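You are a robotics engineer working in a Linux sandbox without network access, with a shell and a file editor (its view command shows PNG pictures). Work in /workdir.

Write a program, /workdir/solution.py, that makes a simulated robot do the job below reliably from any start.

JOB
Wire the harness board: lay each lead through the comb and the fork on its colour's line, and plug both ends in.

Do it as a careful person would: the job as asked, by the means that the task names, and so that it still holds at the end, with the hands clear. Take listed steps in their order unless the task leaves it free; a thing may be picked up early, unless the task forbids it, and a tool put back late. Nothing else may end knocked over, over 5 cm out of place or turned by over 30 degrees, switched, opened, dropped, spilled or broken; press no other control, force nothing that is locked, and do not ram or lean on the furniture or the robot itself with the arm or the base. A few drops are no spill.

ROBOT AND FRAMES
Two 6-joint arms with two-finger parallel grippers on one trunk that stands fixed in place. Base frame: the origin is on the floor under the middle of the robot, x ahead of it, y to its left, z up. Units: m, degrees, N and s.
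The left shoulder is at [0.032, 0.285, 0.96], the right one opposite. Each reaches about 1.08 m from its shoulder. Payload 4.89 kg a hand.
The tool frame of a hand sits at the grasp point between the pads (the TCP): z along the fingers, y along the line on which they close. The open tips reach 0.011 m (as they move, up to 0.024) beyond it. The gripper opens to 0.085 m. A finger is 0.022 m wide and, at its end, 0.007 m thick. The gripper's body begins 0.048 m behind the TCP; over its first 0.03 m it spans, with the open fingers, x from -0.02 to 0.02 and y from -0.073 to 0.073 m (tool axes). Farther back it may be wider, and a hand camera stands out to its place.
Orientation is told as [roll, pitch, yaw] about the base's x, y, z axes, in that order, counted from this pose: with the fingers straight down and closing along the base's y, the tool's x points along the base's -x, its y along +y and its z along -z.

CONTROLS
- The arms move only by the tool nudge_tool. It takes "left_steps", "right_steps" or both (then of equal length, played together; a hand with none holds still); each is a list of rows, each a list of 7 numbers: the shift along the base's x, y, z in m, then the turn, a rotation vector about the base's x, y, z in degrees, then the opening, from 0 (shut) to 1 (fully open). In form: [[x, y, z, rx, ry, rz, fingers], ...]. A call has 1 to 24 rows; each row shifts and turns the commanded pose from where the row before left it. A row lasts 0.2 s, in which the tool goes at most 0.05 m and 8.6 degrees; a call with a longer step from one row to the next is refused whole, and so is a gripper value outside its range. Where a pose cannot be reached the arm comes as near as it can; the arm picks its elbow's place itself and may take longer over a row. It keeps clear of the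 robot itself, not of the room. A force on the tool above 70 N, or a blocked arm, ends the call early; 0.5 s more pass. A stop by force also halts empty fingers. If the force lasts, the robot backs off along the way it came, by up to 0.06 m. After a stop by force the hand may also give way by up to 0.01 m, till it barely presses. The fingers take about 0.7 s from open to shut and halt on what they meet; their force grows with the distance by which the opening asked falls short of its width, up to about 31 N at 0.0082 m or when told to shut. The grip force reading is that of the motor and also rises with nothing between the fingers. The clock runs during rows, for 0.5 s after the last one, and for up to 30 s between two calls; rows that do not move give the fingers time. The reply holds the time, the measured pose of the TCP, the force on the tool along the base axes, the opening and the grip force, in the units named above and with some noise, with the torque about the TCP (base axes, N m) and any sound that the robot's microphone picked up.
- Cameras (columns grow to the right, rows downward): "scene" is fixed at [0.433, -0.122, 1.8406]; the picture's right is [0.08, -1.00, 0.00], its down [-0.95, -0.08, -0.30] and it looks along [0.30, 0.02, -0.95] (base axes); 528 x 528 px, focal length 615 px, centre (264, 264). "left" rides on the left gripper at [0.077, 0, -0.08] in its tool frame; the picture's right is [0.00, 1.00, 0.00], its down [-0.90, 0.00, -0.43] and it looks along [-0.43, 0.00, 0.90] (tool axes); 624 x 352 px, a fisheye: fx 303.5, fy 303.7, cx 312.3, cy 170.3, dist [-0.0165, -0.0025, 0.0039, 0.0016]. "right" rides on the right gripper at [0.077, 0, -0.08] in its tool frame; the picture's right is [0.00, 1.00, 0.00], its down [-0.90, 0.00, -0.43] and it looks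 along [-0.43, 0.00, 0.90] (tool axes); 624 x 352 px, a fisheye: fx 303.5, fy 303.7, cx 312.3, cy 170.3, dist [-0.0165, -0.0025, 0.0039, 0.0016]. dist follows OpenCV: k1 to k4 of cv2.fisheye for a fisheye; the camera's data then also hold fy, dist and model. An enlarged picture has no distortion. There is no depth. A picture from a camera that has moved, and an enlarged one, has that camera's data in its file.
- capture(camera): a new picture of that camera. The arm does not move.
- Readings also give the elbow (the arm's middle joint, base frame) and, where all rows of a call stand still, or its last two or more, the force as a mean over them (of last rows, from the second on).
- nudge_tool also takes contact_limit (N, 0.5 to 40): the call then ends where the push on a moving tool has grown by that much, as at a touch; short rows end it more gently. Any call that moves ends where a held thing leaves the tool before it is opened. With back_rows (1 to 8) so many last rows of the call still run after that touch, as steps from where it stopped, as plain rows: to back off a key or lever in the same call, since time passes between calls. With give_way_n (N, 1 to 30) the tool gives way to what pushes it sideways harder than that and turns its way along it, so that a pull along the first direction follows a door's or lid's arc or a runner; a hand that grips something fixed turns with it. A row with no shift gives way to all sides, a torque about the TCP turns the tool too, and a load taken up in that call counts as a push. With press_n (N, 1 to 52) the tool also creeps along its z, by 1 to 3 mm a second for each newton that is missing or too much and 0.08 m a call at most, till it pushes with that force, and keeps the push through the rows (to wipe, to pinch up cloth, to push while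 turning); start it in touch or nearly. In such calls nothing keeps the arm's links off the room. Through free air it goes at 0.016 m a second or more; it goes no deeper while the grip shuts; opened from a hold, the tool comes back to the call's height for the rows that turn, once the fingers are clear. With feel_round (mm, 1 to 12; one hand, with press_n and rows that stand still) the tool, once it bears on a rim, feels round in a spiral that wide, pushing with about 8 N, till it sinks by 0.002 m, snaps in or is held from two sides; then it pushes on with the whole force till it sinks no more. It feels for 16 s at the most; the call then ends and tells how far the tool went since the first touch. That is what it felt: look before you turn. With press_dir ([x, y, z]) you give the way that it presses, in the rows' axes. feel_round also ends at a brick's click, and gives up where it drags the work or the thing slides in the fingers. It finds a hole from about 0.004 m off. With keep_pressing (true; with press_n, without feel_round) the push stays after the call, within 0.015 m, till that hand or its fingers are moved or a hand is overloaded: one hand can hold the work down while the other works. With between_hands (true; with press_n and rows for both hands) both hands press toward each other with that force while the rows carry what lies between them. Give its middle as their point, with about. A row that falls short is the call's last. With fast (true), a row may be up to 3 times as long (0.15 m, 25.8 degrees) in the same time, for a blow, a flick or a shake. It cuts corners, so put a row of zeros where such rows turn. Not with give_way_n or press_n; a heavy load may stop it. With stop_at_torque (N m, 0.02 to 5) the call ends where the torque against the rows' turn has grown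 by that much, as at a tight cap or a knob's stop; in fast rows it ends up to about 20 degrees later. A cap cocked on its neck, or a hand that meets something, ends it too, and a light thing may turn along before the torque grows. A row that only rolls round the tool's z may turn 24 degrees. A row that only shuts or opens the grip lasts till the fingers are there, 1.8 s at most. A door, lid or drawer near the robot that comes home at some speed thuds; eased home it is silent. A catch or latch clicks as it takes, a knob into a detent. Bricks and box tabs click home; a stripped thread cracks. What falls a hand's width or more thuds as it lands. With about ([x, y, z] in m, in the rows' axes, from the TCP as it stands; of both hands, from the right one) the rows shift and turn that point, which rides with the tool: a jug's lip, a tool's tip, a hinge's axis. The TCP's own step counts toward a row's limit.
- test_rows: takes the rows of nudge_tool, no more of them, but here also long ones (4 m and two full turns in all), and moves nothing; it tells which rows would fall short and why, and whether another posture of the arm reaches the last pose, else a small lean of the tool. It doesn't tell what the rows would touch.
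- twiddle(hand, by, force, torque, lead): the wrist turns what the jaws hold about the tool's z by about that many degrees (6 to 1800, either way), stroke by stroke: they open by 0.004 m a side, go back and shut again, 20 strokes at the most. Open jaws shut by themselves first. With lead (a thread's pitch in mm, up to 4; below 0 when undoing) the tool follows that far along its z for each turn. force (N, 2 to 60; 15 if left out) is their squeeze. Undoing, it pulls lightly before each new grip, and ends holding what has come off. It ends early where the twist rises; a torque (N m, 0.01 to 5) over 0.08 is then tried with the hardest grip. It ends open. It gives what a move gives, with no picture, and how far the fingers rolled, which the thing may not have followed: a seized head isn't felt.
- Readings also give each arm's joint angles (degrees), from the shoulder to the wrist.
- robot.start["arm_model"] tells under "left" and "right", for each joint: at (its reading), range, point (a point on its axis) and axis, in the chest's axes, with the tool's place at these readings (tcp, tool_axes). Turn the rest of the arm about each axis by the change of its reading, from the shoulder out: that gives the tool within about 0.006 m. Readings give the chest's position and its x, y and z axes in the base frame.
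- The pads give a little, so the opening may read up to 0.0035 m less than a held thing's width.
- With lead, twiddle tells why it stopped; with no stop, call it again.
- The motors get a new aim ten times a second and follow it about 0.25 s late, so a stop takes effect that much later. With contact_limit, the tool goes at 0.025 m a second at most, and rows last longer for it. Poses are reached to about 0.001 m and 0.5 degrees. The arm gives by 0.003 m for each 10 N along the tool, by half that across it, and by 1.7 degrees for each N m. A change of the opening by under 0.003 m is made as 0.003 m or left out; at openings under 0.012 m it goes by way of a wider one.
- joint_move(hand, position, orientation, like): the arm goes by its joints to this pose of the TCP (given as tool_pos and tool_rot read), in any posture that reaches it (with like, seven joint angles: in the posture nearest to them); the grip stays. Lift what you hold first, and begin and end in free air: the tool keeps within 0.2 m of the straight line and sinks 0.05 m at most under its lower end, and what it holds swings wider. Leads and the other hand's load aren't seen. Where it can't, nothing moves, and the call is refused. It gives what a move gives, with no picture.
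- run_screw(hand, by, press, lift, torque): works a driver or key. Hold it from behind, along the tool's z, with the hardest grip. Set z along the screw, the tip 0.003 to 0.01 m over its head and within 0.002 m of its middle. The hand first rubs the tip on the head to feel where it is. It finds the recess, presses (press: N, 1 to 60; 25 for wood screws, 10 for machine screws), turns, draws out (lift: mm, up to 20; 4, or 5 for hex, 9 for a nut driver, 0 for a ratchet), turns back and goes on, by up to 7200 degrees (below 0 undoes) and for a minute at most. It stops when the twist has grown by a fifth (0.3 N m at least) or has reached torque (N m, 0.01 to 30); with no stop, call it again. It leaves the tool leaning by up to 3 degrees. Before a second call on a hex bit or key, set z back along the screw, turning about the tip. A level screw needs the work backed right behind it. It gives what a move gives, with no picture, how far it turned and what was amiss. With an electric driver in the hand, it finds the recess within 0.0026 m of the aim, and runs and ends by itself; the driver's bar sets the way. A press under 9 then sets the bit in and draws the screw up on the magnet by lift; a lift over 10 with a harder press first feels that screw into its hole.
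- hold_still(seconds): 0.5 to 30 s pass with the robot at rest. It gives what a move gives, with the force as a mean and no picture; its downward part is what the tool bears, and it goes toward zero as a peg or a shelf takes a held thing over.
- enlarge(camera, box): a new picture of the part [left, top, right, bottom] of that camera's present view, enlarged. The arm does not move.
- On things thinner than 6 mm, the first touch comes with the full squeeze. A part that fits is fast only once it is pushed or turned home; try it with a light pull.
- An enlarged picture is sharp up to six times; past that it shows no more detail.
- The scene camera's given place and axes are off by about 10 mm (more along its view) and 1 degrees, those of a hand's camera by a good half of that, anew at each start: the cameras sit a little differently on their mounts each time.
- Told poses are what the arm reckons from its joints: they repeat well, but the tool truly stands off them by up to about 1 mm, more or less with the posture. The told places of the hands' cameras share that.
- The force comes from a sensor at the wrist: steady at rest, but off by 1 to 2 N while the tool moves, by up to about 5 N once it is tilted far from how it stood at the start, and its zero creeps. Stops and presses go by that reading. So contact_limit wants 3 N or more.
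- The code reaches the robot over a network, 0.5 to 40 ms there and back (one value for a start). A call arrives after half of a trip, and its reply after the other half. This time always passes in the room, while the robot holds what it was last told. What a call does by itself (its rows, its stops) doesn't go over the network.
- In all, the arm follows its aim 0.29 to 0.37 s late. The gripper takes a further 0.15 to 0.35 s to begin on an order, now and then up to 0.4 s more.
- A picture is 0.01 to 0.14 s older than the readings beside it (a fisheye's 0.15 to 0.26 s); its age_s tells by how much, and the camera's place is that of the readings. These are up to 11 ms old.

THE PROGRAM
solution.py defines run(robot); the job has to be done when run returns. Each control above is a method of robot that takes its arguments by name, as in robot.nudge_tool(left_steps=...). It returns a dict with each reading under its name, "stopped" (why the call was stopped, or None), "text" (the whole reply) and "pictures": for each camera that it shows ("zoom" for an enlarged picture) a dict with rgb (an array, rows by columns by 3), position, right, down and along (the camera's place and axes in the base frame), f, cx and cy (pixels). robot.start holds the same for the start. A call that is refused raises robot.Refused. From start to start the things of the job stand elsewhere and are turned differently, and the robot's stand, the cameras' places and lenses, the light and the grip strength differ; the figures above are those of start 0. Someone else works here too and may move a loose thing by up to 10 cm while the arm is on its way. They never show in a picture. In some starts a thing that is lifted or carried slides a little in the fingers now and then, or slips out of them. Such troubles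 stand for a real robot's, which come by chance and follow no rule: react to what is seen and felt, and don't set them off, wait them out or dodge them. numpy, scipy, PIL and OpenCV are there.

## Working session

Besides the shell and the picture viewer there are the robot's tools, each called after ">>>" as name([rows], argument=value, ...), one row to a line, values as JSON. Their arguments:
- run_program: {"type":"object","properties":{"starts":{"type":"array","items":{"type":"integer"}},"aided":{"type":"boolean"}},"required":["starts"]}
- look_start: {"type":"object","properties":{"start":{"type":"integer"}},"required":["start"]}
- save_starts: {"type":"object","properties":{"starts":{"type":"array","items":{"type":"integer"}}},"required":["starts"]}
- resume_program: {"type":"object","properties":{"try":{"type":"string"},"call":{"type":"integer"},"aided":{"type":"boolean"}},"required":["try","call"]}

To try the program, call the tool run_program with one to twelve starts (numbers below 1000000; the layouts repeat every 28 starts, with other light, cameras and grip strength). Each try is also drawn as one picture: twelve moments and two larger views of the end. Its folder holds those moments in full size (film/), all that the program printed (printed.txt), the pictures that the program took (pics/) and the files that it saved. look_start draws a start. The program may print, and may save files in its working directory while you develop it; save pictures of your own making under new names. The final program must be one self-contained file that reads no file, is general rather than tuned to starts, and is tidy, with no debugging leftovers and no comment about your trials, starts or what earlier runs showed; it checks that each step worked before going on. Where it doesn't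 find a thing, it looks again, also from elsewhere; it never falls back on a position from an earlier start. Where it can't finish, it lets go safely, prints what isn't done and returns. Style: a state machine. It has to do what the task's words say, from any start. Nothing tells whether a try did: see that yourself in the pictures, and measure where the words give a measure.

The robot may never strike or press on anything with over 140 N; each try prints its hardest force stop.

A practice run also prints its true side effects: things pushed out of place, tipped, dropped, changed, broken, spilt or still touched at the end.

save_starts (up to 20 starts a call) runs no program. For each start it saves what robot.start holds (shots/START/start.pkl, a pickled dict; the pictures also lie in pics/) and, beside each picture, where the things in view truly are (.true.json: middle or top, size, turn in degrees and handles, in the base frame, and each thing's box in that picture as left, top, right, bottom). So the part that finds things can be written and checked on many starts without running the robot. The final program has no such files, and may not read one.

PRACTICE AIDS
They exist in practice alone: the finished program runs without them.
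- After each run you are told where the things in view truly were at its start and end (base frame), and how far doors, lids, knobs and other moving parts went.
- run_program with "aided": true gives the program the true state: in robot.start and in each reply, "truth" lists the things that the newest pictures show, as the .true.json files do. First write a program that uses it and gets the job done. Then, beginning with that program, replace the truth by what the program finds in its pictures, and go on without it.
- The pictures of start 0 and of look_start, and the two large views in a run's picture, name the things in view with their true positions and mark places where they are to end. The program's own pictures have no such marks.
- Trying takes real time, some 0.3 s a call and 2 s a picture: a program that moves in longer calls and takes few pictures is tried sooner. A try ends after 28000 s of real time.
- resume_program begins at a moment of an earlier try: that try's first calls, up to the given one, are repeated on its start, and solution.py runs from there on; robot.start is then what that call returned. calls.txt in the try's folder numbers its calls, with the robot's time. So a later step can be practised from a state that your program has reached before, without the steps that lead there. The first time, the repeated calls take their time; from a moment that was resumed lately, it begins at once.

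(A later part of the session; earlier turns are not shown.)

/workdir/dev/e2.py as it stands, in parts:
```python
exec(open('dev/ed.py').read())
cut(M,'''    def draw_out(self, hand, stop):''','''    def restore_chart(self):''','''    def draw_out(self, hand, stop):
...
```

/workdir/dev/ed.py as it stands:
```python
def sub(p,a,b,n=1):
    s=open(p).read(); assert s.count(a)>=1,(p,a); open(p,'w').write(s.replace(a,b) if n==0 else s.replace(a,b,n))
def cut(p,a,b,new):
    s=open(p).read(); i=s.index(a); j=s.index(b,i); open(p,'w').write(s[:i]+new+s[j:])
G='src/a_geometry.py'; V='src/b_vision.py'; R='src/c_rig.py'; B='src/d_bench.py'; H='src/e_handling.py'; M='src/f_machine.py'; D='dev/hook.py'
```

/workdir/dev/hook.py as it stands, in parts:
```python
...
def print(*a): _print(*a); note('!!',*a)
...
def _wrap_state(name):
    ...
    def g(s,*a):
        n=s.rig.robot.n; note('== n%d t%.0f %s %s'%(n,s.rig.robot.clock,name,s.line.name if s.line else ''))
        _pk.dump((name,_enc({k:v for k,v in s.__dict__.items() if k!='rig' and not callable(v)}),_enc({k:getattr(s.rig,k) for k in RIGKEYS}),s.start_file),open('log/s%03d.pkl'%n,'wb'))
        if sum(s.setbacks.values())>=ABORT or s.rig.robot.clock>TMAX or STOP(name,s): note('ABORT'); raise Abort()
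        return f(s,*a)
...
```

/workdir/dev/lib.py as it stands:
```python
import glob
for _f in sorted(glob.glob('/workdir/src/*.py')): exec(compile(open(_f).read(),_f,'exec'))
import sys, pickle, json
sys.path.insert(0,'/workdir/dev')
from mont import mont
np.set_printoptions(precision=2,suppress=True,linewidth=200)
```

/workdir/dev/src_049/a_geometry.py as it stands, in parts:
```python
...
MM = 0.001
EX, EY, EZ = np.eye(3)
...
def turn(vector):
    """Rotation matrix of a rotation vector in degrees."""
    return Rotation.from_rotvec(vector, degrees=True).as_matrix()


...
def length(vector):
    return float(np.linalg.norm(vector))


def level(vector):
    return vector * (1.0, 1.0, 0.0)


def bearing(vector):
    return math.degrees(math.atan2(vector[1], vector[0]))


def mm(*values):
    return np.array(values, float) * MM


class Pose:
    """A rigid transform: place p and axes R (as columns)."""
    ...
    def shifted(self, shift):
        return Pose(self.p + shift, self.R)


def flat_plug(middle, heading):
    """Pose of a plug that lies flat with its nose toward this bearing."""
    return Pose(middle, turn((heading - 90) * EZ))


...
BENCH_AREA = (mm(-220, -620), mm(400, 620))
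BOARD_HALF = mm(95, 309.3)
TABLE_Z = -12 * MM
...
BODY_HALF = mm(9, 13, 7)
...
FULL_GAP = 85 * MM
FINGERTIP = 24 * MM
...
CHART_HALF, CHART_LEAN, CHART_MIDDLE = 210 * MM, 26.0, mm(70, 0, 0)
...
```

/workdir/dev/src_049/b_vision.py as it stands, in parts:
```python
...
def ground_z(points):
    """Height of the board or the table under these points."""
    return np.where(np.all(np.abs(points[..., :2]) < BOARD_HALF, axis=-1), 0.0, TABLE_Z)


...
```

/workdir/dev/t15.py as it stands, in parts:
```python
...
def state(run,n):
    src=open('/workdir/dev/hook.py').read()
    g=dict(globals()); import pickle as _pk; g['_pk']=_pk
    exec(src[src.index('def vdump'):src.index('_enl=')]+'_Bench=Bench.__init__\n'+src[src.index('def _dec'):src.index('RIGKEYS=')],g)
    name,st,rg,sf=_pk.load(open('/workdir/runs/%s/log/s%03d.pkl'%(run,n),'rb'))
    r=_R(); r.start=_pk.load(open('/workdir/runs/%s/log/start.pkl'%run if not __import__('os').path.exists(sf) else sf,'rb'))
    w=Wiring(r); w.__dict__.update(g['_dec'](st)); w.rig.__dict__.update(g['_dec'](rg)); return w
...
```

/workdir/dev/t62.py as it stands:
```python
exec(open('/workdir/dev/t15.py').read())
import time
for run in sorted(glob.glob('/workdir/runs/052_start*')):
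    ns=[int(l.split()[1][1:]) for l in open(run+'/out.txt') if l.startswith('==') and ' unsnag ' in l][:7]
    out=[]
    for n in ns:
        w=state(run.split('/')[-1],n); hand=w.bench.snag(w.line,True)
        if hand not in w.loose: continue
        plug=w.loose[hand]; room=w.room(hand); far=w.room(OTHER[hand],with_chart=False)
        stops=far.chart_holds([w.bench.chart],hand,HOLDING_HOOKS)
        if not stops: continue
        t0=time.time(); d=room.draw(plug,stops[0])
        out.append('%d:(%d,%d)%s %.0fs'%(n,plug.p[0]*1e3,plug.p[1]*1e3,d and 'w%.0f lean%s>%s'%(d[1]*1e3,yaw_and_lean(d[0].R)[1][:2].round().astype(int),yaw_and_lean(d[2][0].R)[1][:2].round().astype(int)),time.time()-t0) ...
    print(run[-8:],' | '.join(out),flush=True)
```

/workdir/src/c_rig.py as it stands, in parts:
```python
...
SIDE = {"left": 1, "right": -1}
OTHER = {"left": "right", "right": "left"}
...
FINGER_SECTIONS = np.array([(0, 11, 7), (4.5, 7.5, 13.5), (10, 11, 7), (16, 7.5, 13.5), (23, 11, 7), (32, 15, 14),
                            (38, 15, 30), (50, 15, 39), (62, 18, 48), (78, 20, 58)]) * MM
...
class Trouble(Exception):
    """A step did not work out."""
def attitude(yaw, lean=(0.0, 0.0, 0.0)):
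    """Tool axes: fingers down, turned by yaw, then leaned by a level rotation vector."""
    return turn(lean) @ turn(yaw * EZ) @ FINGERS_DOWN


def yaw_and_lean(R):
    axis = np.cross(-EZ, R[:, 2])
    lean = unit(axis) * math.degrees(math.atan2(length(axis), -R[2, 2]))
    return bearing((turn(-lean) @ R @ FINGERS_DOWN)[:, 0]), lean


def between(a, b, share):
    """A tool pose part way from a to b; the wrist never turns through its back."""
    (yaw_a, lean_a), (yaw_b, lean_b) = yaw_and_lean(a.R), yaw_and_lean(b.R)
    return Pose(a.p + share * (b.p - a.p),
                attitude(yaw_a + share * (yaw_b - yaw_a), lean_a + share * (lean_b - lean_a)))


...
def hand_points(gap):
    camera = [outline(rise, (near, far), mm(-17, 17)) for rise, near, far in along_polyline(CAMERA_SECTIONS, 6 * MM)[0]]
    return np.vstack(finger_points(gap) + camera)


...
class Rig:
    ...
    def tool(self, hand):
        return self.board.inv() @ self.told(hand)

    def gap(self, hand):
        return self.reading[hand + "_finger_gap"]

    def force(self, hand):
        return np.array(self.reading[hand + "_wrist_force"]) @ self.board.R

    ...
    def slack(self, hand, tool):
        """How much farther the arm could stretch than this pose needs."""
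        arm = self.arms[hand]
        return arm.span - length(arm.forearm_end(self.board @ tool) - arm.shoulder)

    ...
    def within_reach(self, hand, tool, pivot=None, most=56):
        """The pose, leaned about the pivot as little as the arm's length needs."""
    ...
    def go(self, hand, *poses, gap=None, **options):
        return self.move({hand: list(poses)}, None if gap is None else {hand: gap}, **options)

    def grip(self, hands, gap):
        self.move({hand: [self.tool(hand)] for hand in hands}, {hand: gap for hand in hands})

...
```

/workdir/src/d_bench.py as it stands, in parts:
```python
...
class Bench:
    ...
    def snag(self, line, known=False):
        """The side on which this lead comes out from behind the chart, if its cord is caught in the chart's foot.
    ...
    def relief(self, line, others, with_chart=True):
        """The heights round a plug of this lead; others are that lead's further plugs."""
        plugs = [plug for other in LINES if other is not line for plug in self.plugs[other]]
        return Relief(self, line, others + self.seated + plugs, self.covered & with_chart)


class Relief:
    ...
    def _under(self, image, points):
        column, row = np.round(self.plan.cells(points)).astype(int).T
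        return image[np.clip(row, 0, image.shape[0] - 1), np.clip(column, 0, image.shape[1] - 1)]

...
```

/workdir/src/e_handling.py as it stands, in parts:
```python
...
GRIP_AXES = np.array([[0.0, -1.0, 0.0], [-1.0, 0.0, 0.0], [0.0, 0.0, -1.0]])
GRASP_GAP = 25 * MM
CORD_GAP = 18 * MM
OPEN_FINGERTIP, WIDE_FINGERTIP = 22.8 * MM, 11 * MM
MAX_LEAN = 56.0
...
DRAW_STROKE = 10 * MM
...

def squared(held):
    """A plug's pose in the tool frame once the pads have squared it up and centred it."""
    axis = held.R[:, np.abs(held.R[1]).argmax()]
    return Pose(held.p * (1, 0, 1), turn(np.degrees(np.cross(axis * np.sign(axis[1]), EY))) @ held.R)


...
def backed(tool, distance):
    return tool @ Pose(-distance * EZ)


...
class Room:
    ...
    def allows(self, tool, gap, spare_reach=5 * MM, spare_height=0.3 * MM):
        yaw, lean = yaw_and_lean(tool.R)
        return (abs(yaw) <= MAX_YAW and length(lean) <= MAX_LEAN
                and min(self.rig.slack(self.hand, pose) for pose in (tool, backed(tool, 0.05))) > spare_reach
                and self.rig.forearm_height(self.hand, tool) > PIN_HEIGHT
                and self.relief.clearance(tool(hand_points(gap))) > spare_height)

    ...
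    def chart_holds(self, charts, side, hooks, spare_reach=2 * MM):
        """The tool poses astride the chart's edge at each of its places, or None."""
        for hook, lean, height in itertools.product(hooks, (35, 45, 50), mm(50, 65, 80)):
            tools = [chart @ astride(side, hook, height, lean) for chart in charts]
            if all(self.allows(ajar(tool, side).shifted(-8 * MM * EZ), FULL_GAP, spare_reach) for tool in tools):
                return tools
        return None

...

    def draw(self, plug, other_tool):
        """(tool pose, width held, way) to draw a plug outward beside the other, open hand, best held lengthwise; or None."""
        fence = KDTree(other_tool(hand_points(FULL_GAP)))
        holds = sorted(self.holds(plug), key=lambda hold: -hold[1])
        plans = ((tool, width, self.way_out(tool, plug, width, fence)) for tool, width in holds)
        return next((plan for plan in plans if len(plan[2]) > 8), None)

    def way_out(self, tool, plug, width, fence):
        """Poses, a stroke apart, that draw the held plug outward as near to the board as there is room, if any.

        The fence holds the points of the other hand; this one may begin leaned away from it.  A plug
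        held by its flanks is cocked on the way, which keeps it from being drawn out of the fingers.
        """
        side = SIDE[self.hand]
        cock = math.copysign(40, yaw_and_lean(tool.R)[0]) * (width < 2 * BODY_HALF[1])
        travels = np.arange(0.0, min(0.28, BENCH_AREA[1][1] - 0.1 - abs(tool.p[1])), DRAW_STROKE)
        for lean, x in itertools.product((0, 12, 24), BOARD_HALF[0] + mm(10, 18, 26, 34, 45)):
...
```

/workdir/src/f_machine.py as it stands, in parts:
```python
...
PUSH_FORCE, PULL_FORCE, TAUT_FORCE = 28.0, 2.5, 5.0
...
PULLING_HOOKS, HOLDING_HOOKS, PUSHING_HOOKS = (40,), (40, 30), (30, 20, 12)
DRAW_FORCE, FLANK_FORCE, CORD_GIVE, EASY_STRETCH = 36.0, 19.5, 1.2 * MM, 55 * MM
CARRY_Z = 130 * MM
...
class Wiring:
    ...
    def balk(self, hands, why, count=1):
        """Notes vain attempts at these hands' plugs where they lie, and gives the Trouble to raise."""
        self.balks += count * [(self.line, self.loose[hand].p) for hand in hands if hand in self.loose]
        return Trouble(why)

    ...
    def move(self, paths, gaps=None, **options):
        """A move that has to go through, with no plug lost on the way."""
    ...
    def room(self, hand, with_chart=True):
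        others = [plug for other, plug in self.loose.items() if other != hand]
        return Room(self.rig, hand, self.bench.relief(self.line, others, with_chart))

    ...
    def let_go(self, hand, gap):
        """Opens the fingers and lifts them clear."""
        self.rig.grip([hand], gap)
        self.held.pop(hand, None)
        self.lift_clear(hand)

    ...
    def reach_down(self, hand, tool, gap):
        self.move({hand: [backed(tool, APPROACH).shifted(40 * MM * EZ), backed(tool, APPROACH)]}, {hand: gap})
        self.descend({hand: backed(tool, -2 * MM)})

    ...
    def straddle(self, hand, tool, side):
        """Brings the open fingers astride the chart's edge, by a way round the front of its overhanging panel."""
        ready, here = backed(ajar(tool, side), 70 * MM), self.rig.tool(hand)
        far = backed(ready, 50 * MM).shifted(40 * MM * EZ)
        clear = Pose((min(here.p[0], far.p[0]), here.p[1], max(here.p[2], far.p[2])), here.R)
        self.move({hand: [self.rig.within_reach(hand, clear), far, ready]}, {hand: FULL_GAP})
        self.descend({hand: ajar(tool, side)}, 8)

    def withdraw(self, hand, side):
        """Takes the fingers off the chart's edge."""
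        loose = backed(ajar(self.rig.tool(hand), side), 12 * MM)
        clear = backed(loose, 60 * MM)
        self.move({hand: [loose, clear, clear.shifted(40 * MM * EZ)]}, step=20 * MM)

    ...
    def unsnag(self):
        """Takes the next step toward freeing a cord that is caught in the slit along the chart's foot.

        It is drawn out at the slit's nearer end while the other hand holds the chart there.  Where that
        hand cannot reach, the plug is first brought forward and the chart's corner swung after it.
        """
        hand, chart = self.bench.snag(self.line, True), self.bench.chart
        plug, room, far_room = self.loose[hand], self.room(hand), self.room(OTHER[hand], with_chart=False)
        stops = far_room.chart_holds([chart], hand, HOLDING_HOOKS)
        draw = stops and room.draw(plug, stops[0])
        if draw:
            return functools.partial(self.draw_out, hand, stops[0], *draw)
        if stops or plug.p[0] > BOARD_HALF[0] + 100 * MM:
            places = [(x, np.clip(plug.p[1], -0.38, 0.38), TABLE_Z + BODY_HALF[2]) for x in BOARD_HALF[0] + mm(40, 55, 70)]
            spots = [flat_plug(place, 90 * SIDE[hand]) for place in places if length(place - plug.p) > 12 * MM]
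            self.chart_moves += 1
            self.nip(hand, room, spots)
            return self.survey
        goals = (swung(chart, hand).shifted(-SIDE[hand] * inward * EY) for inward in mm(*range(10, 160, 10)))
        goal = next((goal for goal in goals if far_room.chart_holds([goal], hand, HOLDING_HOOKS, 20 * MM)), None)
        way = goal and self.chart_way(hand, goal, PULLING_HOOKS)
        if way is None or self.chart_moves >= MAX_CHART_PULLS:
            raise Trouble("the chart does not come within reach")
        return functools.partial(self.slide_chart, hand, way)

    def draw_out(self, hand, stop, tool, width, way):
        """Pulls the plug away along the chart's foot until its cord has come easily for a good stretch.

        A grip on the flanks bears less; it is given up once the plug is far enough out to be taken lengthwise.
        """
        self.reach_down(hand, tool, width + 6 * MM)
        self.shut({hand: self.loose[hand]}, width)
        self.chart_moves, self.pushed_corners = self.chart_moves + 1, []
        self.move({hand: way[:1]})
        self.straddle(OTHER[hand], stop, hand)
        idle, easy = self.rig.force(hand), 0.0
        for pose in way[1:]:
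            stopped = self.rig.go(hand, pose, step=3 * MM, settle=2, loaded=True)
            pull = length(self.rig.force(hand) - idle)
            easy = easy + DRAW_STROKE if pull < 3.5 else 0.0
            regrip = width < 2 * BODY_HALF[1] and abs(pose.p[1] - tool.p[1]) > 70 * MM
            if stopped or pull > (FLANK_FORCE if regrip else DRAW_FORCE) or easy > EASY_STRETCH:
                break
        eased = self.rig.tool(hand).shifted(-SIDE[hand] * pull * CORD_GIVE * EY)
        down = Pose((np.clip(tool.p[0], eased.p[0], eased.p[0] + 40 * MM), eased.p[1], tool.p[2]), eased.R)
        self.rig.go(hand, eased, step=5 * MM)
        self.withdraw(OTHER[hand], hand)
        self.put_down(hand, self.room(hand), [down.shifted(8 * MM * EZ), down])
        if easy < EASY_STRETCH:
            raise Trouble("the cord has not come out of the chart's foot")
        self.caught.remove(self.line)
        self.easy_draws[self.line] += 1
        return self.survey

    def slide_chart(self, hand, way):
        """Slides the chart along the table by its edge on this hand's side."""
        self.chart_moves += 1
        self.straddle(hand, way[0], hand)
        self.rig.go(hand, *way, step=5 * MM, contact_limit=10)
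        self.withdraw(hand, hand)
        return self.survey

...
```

View /workdir/view/a.png

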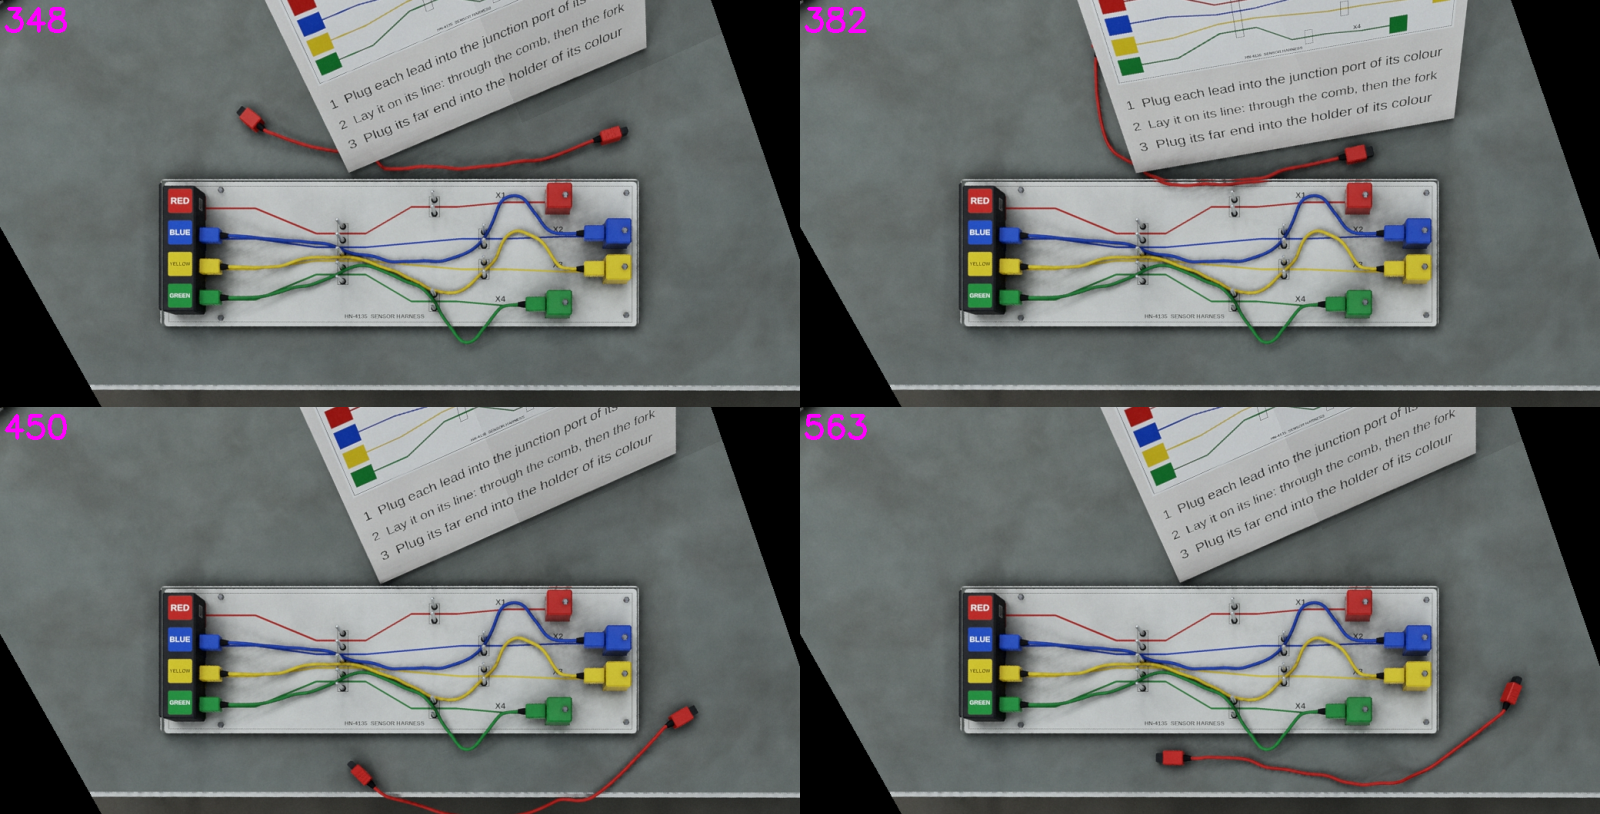

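```bash
cd /workdir; grep -n "BOOT\|BODY_HALF =\|FINGERTIP =\|^BOARD_HALF\|^BENCH_AREA\|CORD_RADIUS" src/a_geometry.py src/b_vision.py | head -12; cp -r src dev/src_054; cat > dev/e1.py <<'E'
exec(open('dev/ed.py').read())
sub(D,"if k!='rig' and not callable(v)}","if k!='rig' and (isinstance(v,Pose) or not callable(v))}")
s=open(H).read(); i=s.index('    def draw(self, plug, other_tool):')
open(H,'w').write(s[:i]+'''    def draw(self, plug, other_tool):
        """A tool pose that collars the plug and a way to draw it outward beside the other, open hand; or None."""
        fence = KDTree(other_tool(hand_points(FULL_GAP)))
        holds = (tool for tool in collars(plug) if self.allows(tool, CORD_GAP))
        plans = ((tool, self.way_out(tool, x)) for tool in holds for x in BOARD_HALF[0] + mm(10, 18, 26, 34, 45))
        return next(((tool, way) for tool, way in plans if len(way) > 8 and all(
            fence.query(pose(hand_points(CORD_GAP)))[0].min() > 8 * MM and self.allows(pose, CORD_GAP / 2) for pose in way)), None)

    def way_out(self, tool, x):
        """Poses, a stroke apart, that lift a collared plug, straighten it and draw it outward along a line at x."""
        straight = attitude(math.copysign(90, yaw_and_lean(tool.R)[0]))
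        travels = np.arange(0.0, min(0.28, BENCH_AREA[1][1] - 0.12 - abs(tool.p[1])), DRAW_STROKE)
        places = [tool.p * EY + (x, SIDE[self.hand] * travel, TABLE_Z + FINGERTIP + 20 * MM) for travel in travels]
        return [between(tool.shifted(SIDE[self.hand] * travel * EY + 8 * MM * EZ), Pose(place, straight), min(1.0, travel / 0.06))
                for travel, place in zip(travels, places)]
''')
sub(H,'''def squared(held):''','''def collars(plug):
    """Tool poses that take a plug by its boot; a pull on the cord then bears on the fingers' sides, not on their grip."""
    flat = flat_plug(level(plug.p) + (ground_z(plug.p) + MM) * EZ, bearing(plug.R[:, 1]))
    for lean, flip in itertools.product((0, 10, 20, 30), (0, 180)):
        corner = -(BODY_HALF[1] + 2 * MM + 2 * BODY_HALF[2] * math.tan(math.radians(lean))) * EY
        middle = Pose(corner, turn(-lean * EX)) @ Pose((0.0, -FINGER_SECTIONS[0, 1], FINGERTIP))
        yield flat @ middle @ Pose(R=turn(flip * EZ) @ GRIP_AXES)


def squared(held):''')
cut(M,'    def draw_out(self','    def slide_chart','''    def draw_out(self, hand, stop, tool, way):
        """Pulls the plug away along the chart's foot until its cord has come easily for a good stretch."""
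        self.reach_down(hand, backed(tool, 2 * MM), CORD_GAP)
        self.rig.grip([hand], 0.0)
        if not MM < self.rig.gap(hand) < 2 * BODY_HALF[2]:
            raise self.balk([hand], "the fingers have missed a plug")
        self.chart_moves, self.pushed_corners = self.chart_moves + 1, []
        self.move({hand: way[:1]})
        self.straddle(OTHER[hand], stop, hand)
        idle, easy = self.rig.force(hand), 0.0
        for pose in way[1:]:
            stopped = self.rig.go(hand, pose, step=3 * MM, settle=2, loaded=True)
            pull = length(self.rig.force(hand) - idle)
            easy = easy + DRAW_STROKE if pull < 3.5 and self.rig.gap(hand) > MM else 0.0
            if stopped or pull > DRAW_FORCE or easy > EASY_STRETCH:
                break
        eased = self.rig.tool(hand).shifted(-SIDE[hand] * pull * CORD_GIVE * EY)
        down = Pose((BOARD_HALF[0] + 40 * MM, eased.p[1], TABLE_Z + FINGERTIP + 2 * MM), eased.R)
        self.rig.go(hand, eased, step=5 * MM)
        self.withdraw(OTHER[hand], hand)
        self.rig.go(hand, Pose(level(down.p) + eased.p * EZ, down.R), down, step=5 * MM, contact_limit=TAUT_FORCE)
        self.let_go(hand, CORD_GAP)
        if easy < EASY_STRETCH:
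            raise Trouble("the cord has not come out of the chart's foot")
        self.caught.remove(self.line)
        self.easy_draws[self.line] += 1
        return self.survey

''')
sub(M,'DRAW_FORCE, FLANK_FORCE, CORD_GIVE, EASY_STRETCH = 36.0, 19.5, 1.2 * MM, 55 * MM','DRAW_FORCE, CORD_GIVE, EASY_STRETCH = 36.0, 1.2 * MM, 55 * MM')
E
python3 dev/e1.py; python3 - <<'E'
s=open('/workdir/dev/t62.py').read()
s=s.replace("""d and 'w%.0f lean%s>%s'%(d[1]*1e3,yaw_and_lean(d[0].R)[1][:2].round().astype(int),yaw_and_lean(d[2][0].R)[1][:2].round().astype(int)),time.time()-t0)""","""d and 'yaw%.0f lean%s x%.0f'%(yaw_and_lean(d[0].R)[0],yaw_and_lean(d[0].R)[1][:2].round().astype(int),d[1][-1].p[0]*1e3),sum(room.allows(t,CORD_GAP) for t in collars(plug)))""").replace("%s %.0fs'","%s h%d'")
open('/workdir/dev/t62.py','w').write(s)
E
python3 dev/t62.py
```

```text
src/a_geometry.py:121:BENCH_AREA = (mm(-220, -620), mm(400, 620))
src/a_geometry.py:122:BOARD_HALF = mm(95, 309.3)
src/a_geometry.py:130:BODY_HALF = mm(9, 13, 7)
src/a_geometry.py:132:BOOT_END = mm(0, -23, 0)
src/a_geometry.py:133:CORD_RADIUS = 2 * MM
src/a_geometry.py:135:FINGERTIP = 24 * MM
src/b_vision.py:271:BOOT_CORNERS = np.vstack([ring(y * MM, radius * MM) for y, radius in ((-13, 4.45), (-17, 4.15), (-23, 3.0))])
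src/b_vision.py:309:        near = NOSE_CORNERS if toward_nose > 0 else BOOT_CORNERS
src/b_vision.py:492:    height, baseline = CORD_RADIUS, a.camera.p[0] - b.camera.p[0]
start107 
start115 270:(128,154)None h2 | 307:(120,231)yaw94 lean[-10  -1] x105 h6
start117 222:(185,-180)None h0 | 240:(183,-165)None h0 | 259:(138,-174)yaw-97 lean[30 -4] x105 h6
start143 273:(126,170)None h2 | 308:(118,227)yaw95 lean[-10  -1] x105 h6 | 358:(111,210)None h0
start145 219:(165,-194)yaw-81 lean[20  3] x105 h7 | 256:(148,-267)yaw-86 lean[0 0] x105 h8 | 318:(146,-252)yaw-89 lean[0 0] x105 h8
start171 277:(126,149)None h2 | 314:(117,217)yaw97 lean[-10  -1] x105 h6 | 333:(134,218)yaw88 lean[-30   1] x105 h2 | 368:(135,262)None h0 | 404:(207,297)None h0
start173 
start199 314:(125,152)None h2 | 352:(117,229)yaw106 lean[-10  -3] x105 h6
start201 233:(165,-186)yaw-77 lean[20  4] x105 h6 | 267:(150,-250)yaw-85 lean[0 0] x105 h8
_start31 278:(126,141)None h2 | 310:(108,170)None h0 | 329:(132,171)None h0 | 348:(146,171)None h0 | 373:(146,170)None h0
_start33 212:(173,-185)None h0
_start87 284:(126,169)None h2 | 315:(111,213)None h0 | 334:(133,213)None h0 | 353:(148,214)None h0 | 378:(148,213)None h0
```

```bash
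cd /workdir; cat > dev/t64.py <<'E'
exec(open('/workdir/dev/t15.py').read())
def why(room,tool,gap):
    P=tool(hand_points(gap)); c=P[:,2]-room.relief._under(room.relief.height,P); i=c.argmin()
    return 'sl%.0f cl%.0f@%s'%(min(room.rig.slack(room.hand,p) for p in (tool,backed(tool,.05)))*1e3,c[i]*1e3,(P[i]*1e3).round().astype(int).tolist())
for run,n in (('052_start31',278),('052_start31',329),('052_start87',284),('052_start87',334),('052_start171',368),('052_start33',212)):
    w=state(run,n); hand=w.bench.snag(w.line,True); plug=w.loose[hand]; room=w.room(hand); far=w.room(OTHER[hand],with_chart=False)
    stops=far.chart_holds([w.bench.chart],hand,HOLDING_HOOKS); fence=KDTree(stops[0](hand_points(FULL_GAP)))
    print(run,n,(plug.p*1e3).round(),round(bearing(plug.R[:,1])),'corner',(w.bench.chart(SIDE[hand]*CHART_HALF*EY)*1e3).round())
    for t in list(collars(plug))[2:]:
        s=''
        if room.allows(t,CORD_GAP):
            way=room.way_out(t,BOARD_HALF[0]+0.018); s='F %s A %s'%([round(1e3*fence.query(p(hand_points(CORD_GAP)))[0].min()) for p in way[:8]],''.join('01'[bool(room.allows(p,CORD_GAP/2))] for p in way))
        print('   ',round(yaw_and_lean(t.R)[0]),round(length(yaw_and_lean(t.R)[1])),why(room,t,CORD_GAP),s)
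E
python3 dev/t64.py
```

```text
052_start31 278 [127. 141.  -4.] 92 corner [111.  57. -12.]
    92 10 sl-22 cl2@[143, 124, -10] 
    -88 10 sl-22 cl2@[111, 123, -10] 
    92 20 sl-6 cl2@[143, 122, -10] 
    -88 20 sl-6 cl2@[111, 121, -10] 
    92 30 sl7 cl2@[144, 119, -10] F [2, 4, 7, 8, 13, 13, 11, 12] A 11000000000111111111111111111
    -88 30 sl7 cl2@[112, 118, -10] F [2, 4, 7, 8, 13, 20, 26, 36] A 11000000000111111111111111111
052_start31 329 [133. 172.  -4.] 89 corner [104.  63. -12.]
    89 10 sl-20 cl2@[148, 154, -10] 
    -91 10 sl-20 cl2@[116, 155, -10] 
    89 20 sl-7 cl2@[148, 152, -10] 
    -91 20 sl-7 cl2@[116, 153, -10] 
    89 30 sl2 cl2@[148, 149, -10] 
    -91 30 sl2 cl2@[116, 150, -10] 
052_start87 284 [127. 169.  -4.] 91 corner [110.  87. -12.]
    91 10 sl-13 cl2@[143, 152, -10] 
    -89 10 sl-13 cl2@[111, 151, -10] 
    91 20 sl1 cl2@[143, 150, -10] 
    -89 20 sl1 cl2@[111, 149, -10] 
    91 30 sl12 cl2@[143, 147, -10] F [1, 5, 6, 7, 12, 13, 11, 12] A 11111000111111111111111111111
    -89 30 sl12 cl2@[111, 146, -10] F [1, 5, 6, 7, 12, 19, 25, 34] A 11111000111111111111111111111
052_start87 334 [134. 214.  -5.] 82 corner [110.  92. -12.]
    82 10 sl-13 cl2@[147, 195, -10] 
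    -98 10 sl-13 cl2@[116, 199, -10] 
    82 20 sl-8 cl2@[147, 192, -10] 
    -98 20 sl-8 cl2@[115, 197, -10] 
    82 30 sl-5 cl2@[147, 189, -10] 
    -98 30 sl-5 cl2@[115, 194, -10] 
052_start171 368 [135. 262.  -4.] 53 corner [104.  93. -12.]
    53 10 sl-18 cl2@[138, 239, -10] 
    -127 10 sl-18 cl2@[112, 258, -10] 
    53 20 sl-43 cl2@[136, 237, -10] 
    -127 20 sl-43 cl2@[111, 256, -10] 
    53 30 sl-69 cl2@[135, 235, -10] 
    -127 30 sl-69 cl2@[109, 254, -10] 
052_start33 212 [ 174. -185.   -4.] -78 corner [114. -81. -12.]
    -78 10 sl10 cl-78@[232, -138, 72] 
    102 10 sl10 cl-78@[232, -138, 72] 
    -78 20 sl7 cl-49@[235, -150, 74] 
    102 20 sl7 cl-49@[235, -150, 74] 
    -78 30 sl2 cl-25@[237, -161, 73] 
    102 30 sl2 cl-25@[237, -161, 73] 
```

```bash
cd /workdir; cat > dev/e1.py <<'E'
exec(open('dev/ed.py').read())
s=open(H).read(); i=s.index('    def draw(self, plug, other_tool):')
open(H,'w').write(s[:i]+'''    def draw(self, plug, other_tool):
        """A tool pose that collars the plug and a way to draw it outward beside the other, open hand; or None."""
        fence = KDTree(other_tool(hand_points(FULL_GAP)))
        holds = [tool for tool in collars(plug) if self.allows(tool, COLLAR_GAP)]
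        for lean, tool, x in itertools.product((0, 12, 24), holds, BOARD_HALF[0] + mm(10, 20, 32)):
            way = self.way_out(tool, lean, x)
            if len(way) > 8 and all(fence.query(pose(hand_points(COLLAR_GAP)))[0].min() > 10 * MM
                                    and self.allows(pose, COLLAR_GAP) for pose in way):
                return tool, way
        return None

    def way_out(self, tool, lean, x):
        """Poses, a stroke apart, that lift a collared plug, leaned outward at first, and draw it out along a line at x."""
        outward = SIDE[self.hand] * EY
        first = Pose(tool.p + 10 * MM * EZ, turn(lean * np.cross(EZ, outward)) @ tool.R)
        later = Pose((x, tool.p[1], TABLE_Z + FINGERTIP + 22 * MM), attitude(math.copysign(90, yaw_and_lean(tool.R)[0])))
        return [self.rig.within_reach(self.hand, between(first, later, np.clip(travel / 0.07 - 0.2, 0, 1)).shifted(travel * outward))
                for travel in np.arange(0.0, min(0.28, BENCH_AREA[1][1] - 0.12 - abs(tool.p[1])), DRAW_STROKE)]
''')
cut(H,'def collars(plug):','def squared(held):','''def collars(plug):
    """Tool poses that take a plug by its boot; a pull on the cord then bears on the fingers' sides, not on their grip."""
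    flat = flat_plug(plug.p, bearing(plug.R[:, 1]))
    for lean, roll, flip in itertools.product((0, 10, 20, 30), (0, 8, -8, 16, -16), (0, 180)):
        corner = -(BODY_HALF[1] + 2 * MM + 2 * BODY_HALF[2] * math.tan(math.radians(lean))) * EY
        tips = Pose(R=turn(roll * EY)) @ Pose(corner - (BODY_HALF[2] - MM) * EZ, turn(-lean * EX))
        tool = flat @ tips @ Pose((0.0, -FINGER_SECTIONS[0, 1], FINGERTIP), turn(flip * EZ) @ GRIP_AXES)
        yield backed(tool, (ground_z(plug.p) + MM - tool(hand_points(COLLAR_GAP))[:, 2].min()) / -tool.R[2, 2])


''')
sub(H,'CORD_GAP = 18 * MM\n','CORD_GAP, COLLAR_GAP = 18 * MM, 15 * MM\n')
sub(M,'''        self.reach_down(hand, backed(tool, 2 * MM), CORD_GAP)
        self.rig.grip([hand], 0.0)
        if not MM''','''        self.reach_down(hand, backed(tool, MM), COLLAR_GAP)
        self.rig.grip([hand], 0.0)
        if not MM''')
sub(M,'BOARD_HALF[0] + mm(40, 55, 70)]','BOARD_HALF[0] + mm(32, 45, 58)]')
sub(M,'down = Pose((BOARD_HALF[0] + 40 * MM,','down = Pose((BOARD_HALF[0] + 32 * MM,')
sub(M,'TABLE_Z + FINGERTIP + 2 * MM), eased.R)','TABLE_Z + FINGERTIP + 4 * MM), eased.R)')
E
python3 dev/e1.py; sed -i 's/CORD_GAP/COLLAR_GAP/g' dev/t62.py; time python3 dev/t62.py
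```

```text
start107 
start115 270:(128,154)yaw92 lean[-30  -1] x105 h16 | 307:(120,231)yaw94 lean[ 1 -8] x105 h22
start117 222:(185,-180)yaw108 lean[12 -5] x105 h14 | 240:(183,-165)None h0 | 259:(138,-174)yaw-97 lean[30 -4] x105 h22
start143 273:(126,170)yaw90 lean[-30   0] x105 h18 | 308:(118,227)yaw95 lean[ 1 -8] x105 h22 | 358:(111,210)yaw101 lean[-18 -12] x105 h10
start145 219:(165,-194)yaw-81 lean[20  3] x105 h23 | 256:(148,-267)yaw-86 lean[0 0] x105 h26 | 318:(146,-252)yaw-89 lean[0 0] x105 h30
start171 277:(126,149)yaw93 lean[-30  -2] x105 h16 | 314:(117,217)yaw-83 lean[ 1 -8] x105 h24 | 333:(134,218)yaw-92 lean[ 0 -8] x105 h18 | 368:(135,262)None h0 | 404:(207,297)None h0
start173 
start199 314:(125,152)yaw93 lean[-30  -1] x105 h16 | 352:(117,229)yaw106 lean[ 2 -8] x105 h26
start201 233:(165,-186)yaw-77 lean[20  4] x105 h22 | 267:(150,-250)yaw-85 lean[0 0] x105 h24
_start31 278:(126,141)yaw92 lean[-30  -1] x105 h16 | 310:(108,170)None h0 | 329:(132,171)yaw87 lean[-30  -7] x105 h14 | 348:(146,171)yaw82 lean[-21  -5] x105 h12 | 373:(146,170)yaw82 lean[-21  -5] x105 h12
_start33 212:(173,-185)yaw-75 lean[ 23 -11] x105 h8
_start87 284:(126,169)yaw91 lean[-30   0] x105 h18 | 315:(111,213)None h0 | 334:(133,213)yaw81 lean[-11  -6] x105 h16 | 353:(148,214)yaw78 lean[-11  -6] x105 h14 | 378:(148,213)yaw78 lean[-11  -6] x105 h14
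real	0m58.646s
user	1m0.481s
sys	0m1.321s
```

```bash
cd /workdir; wc -l src/*.py; ls dev | head -100; ls runs | tail -30
```

```text
   215 src/a_geometry.py
   500 src/b_vision.py
   207 src/c_rig.py
   151 src/d_bench.py
   225 src/e_handling.py
   788 src/f_machine.py
  2086 total
a.py
b.py
b_.py
ba0.pkl
ba0.py
ba1.pkl
ba1.py
base.py
boards.pkl
c.sh
e1.py
e2.py
e3.py
ed.py
end.py
ends.py
hook.py
lib.py
mk.sh
mont.py
ov.py
pics.py
rec.py
replay.py
s.sh
show.py
sn.py
snaps.py
src_017
src_018
src_024
src_033
src_037
src_048
src_049
src_054
st1.py
st2.py
state.pkl
state13.pkl
state3.pkl
t1.py
t10.py
t11.py
t12.py
t13.py
t14.py
t15.py
t16.py
t17.py
t18.py
t19.py
t2.py
t20.py
t21.py
t22.py
t23.pkl
t23.py
t24.py
t3.py
t4.py
t5.py
t6.py
t60.py
t61.py
t62.py
t63.py
t64.py
t7.py
t8.py
t9.py
v.py
x1.py
x10.py
x11.py
x12.py
x13.py
x14.py
x15.py
x16.py
x17.py
x18.py
x19.py
x19h.py
x2.py
x20.py
x21.py
x21h.py
x22.py
x3.py
x4.py
x5.py
x6.py
x7.py
x8.py
x9.py
x_common.py
048_start8
048_start9
049_start115
049_start117
049_start143
049_start145
049_start3
049_start31
049_start33
049_start5
049_start59
049_start61
049_start87
049_start89
050_start87
051_start87
052_start107
052_start115
052_start117
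052_start143
052_start145
052_start171
052_start173
052_start199
052_start201
052_start31
052_start33
052_start87
053_start117
054_start31
```

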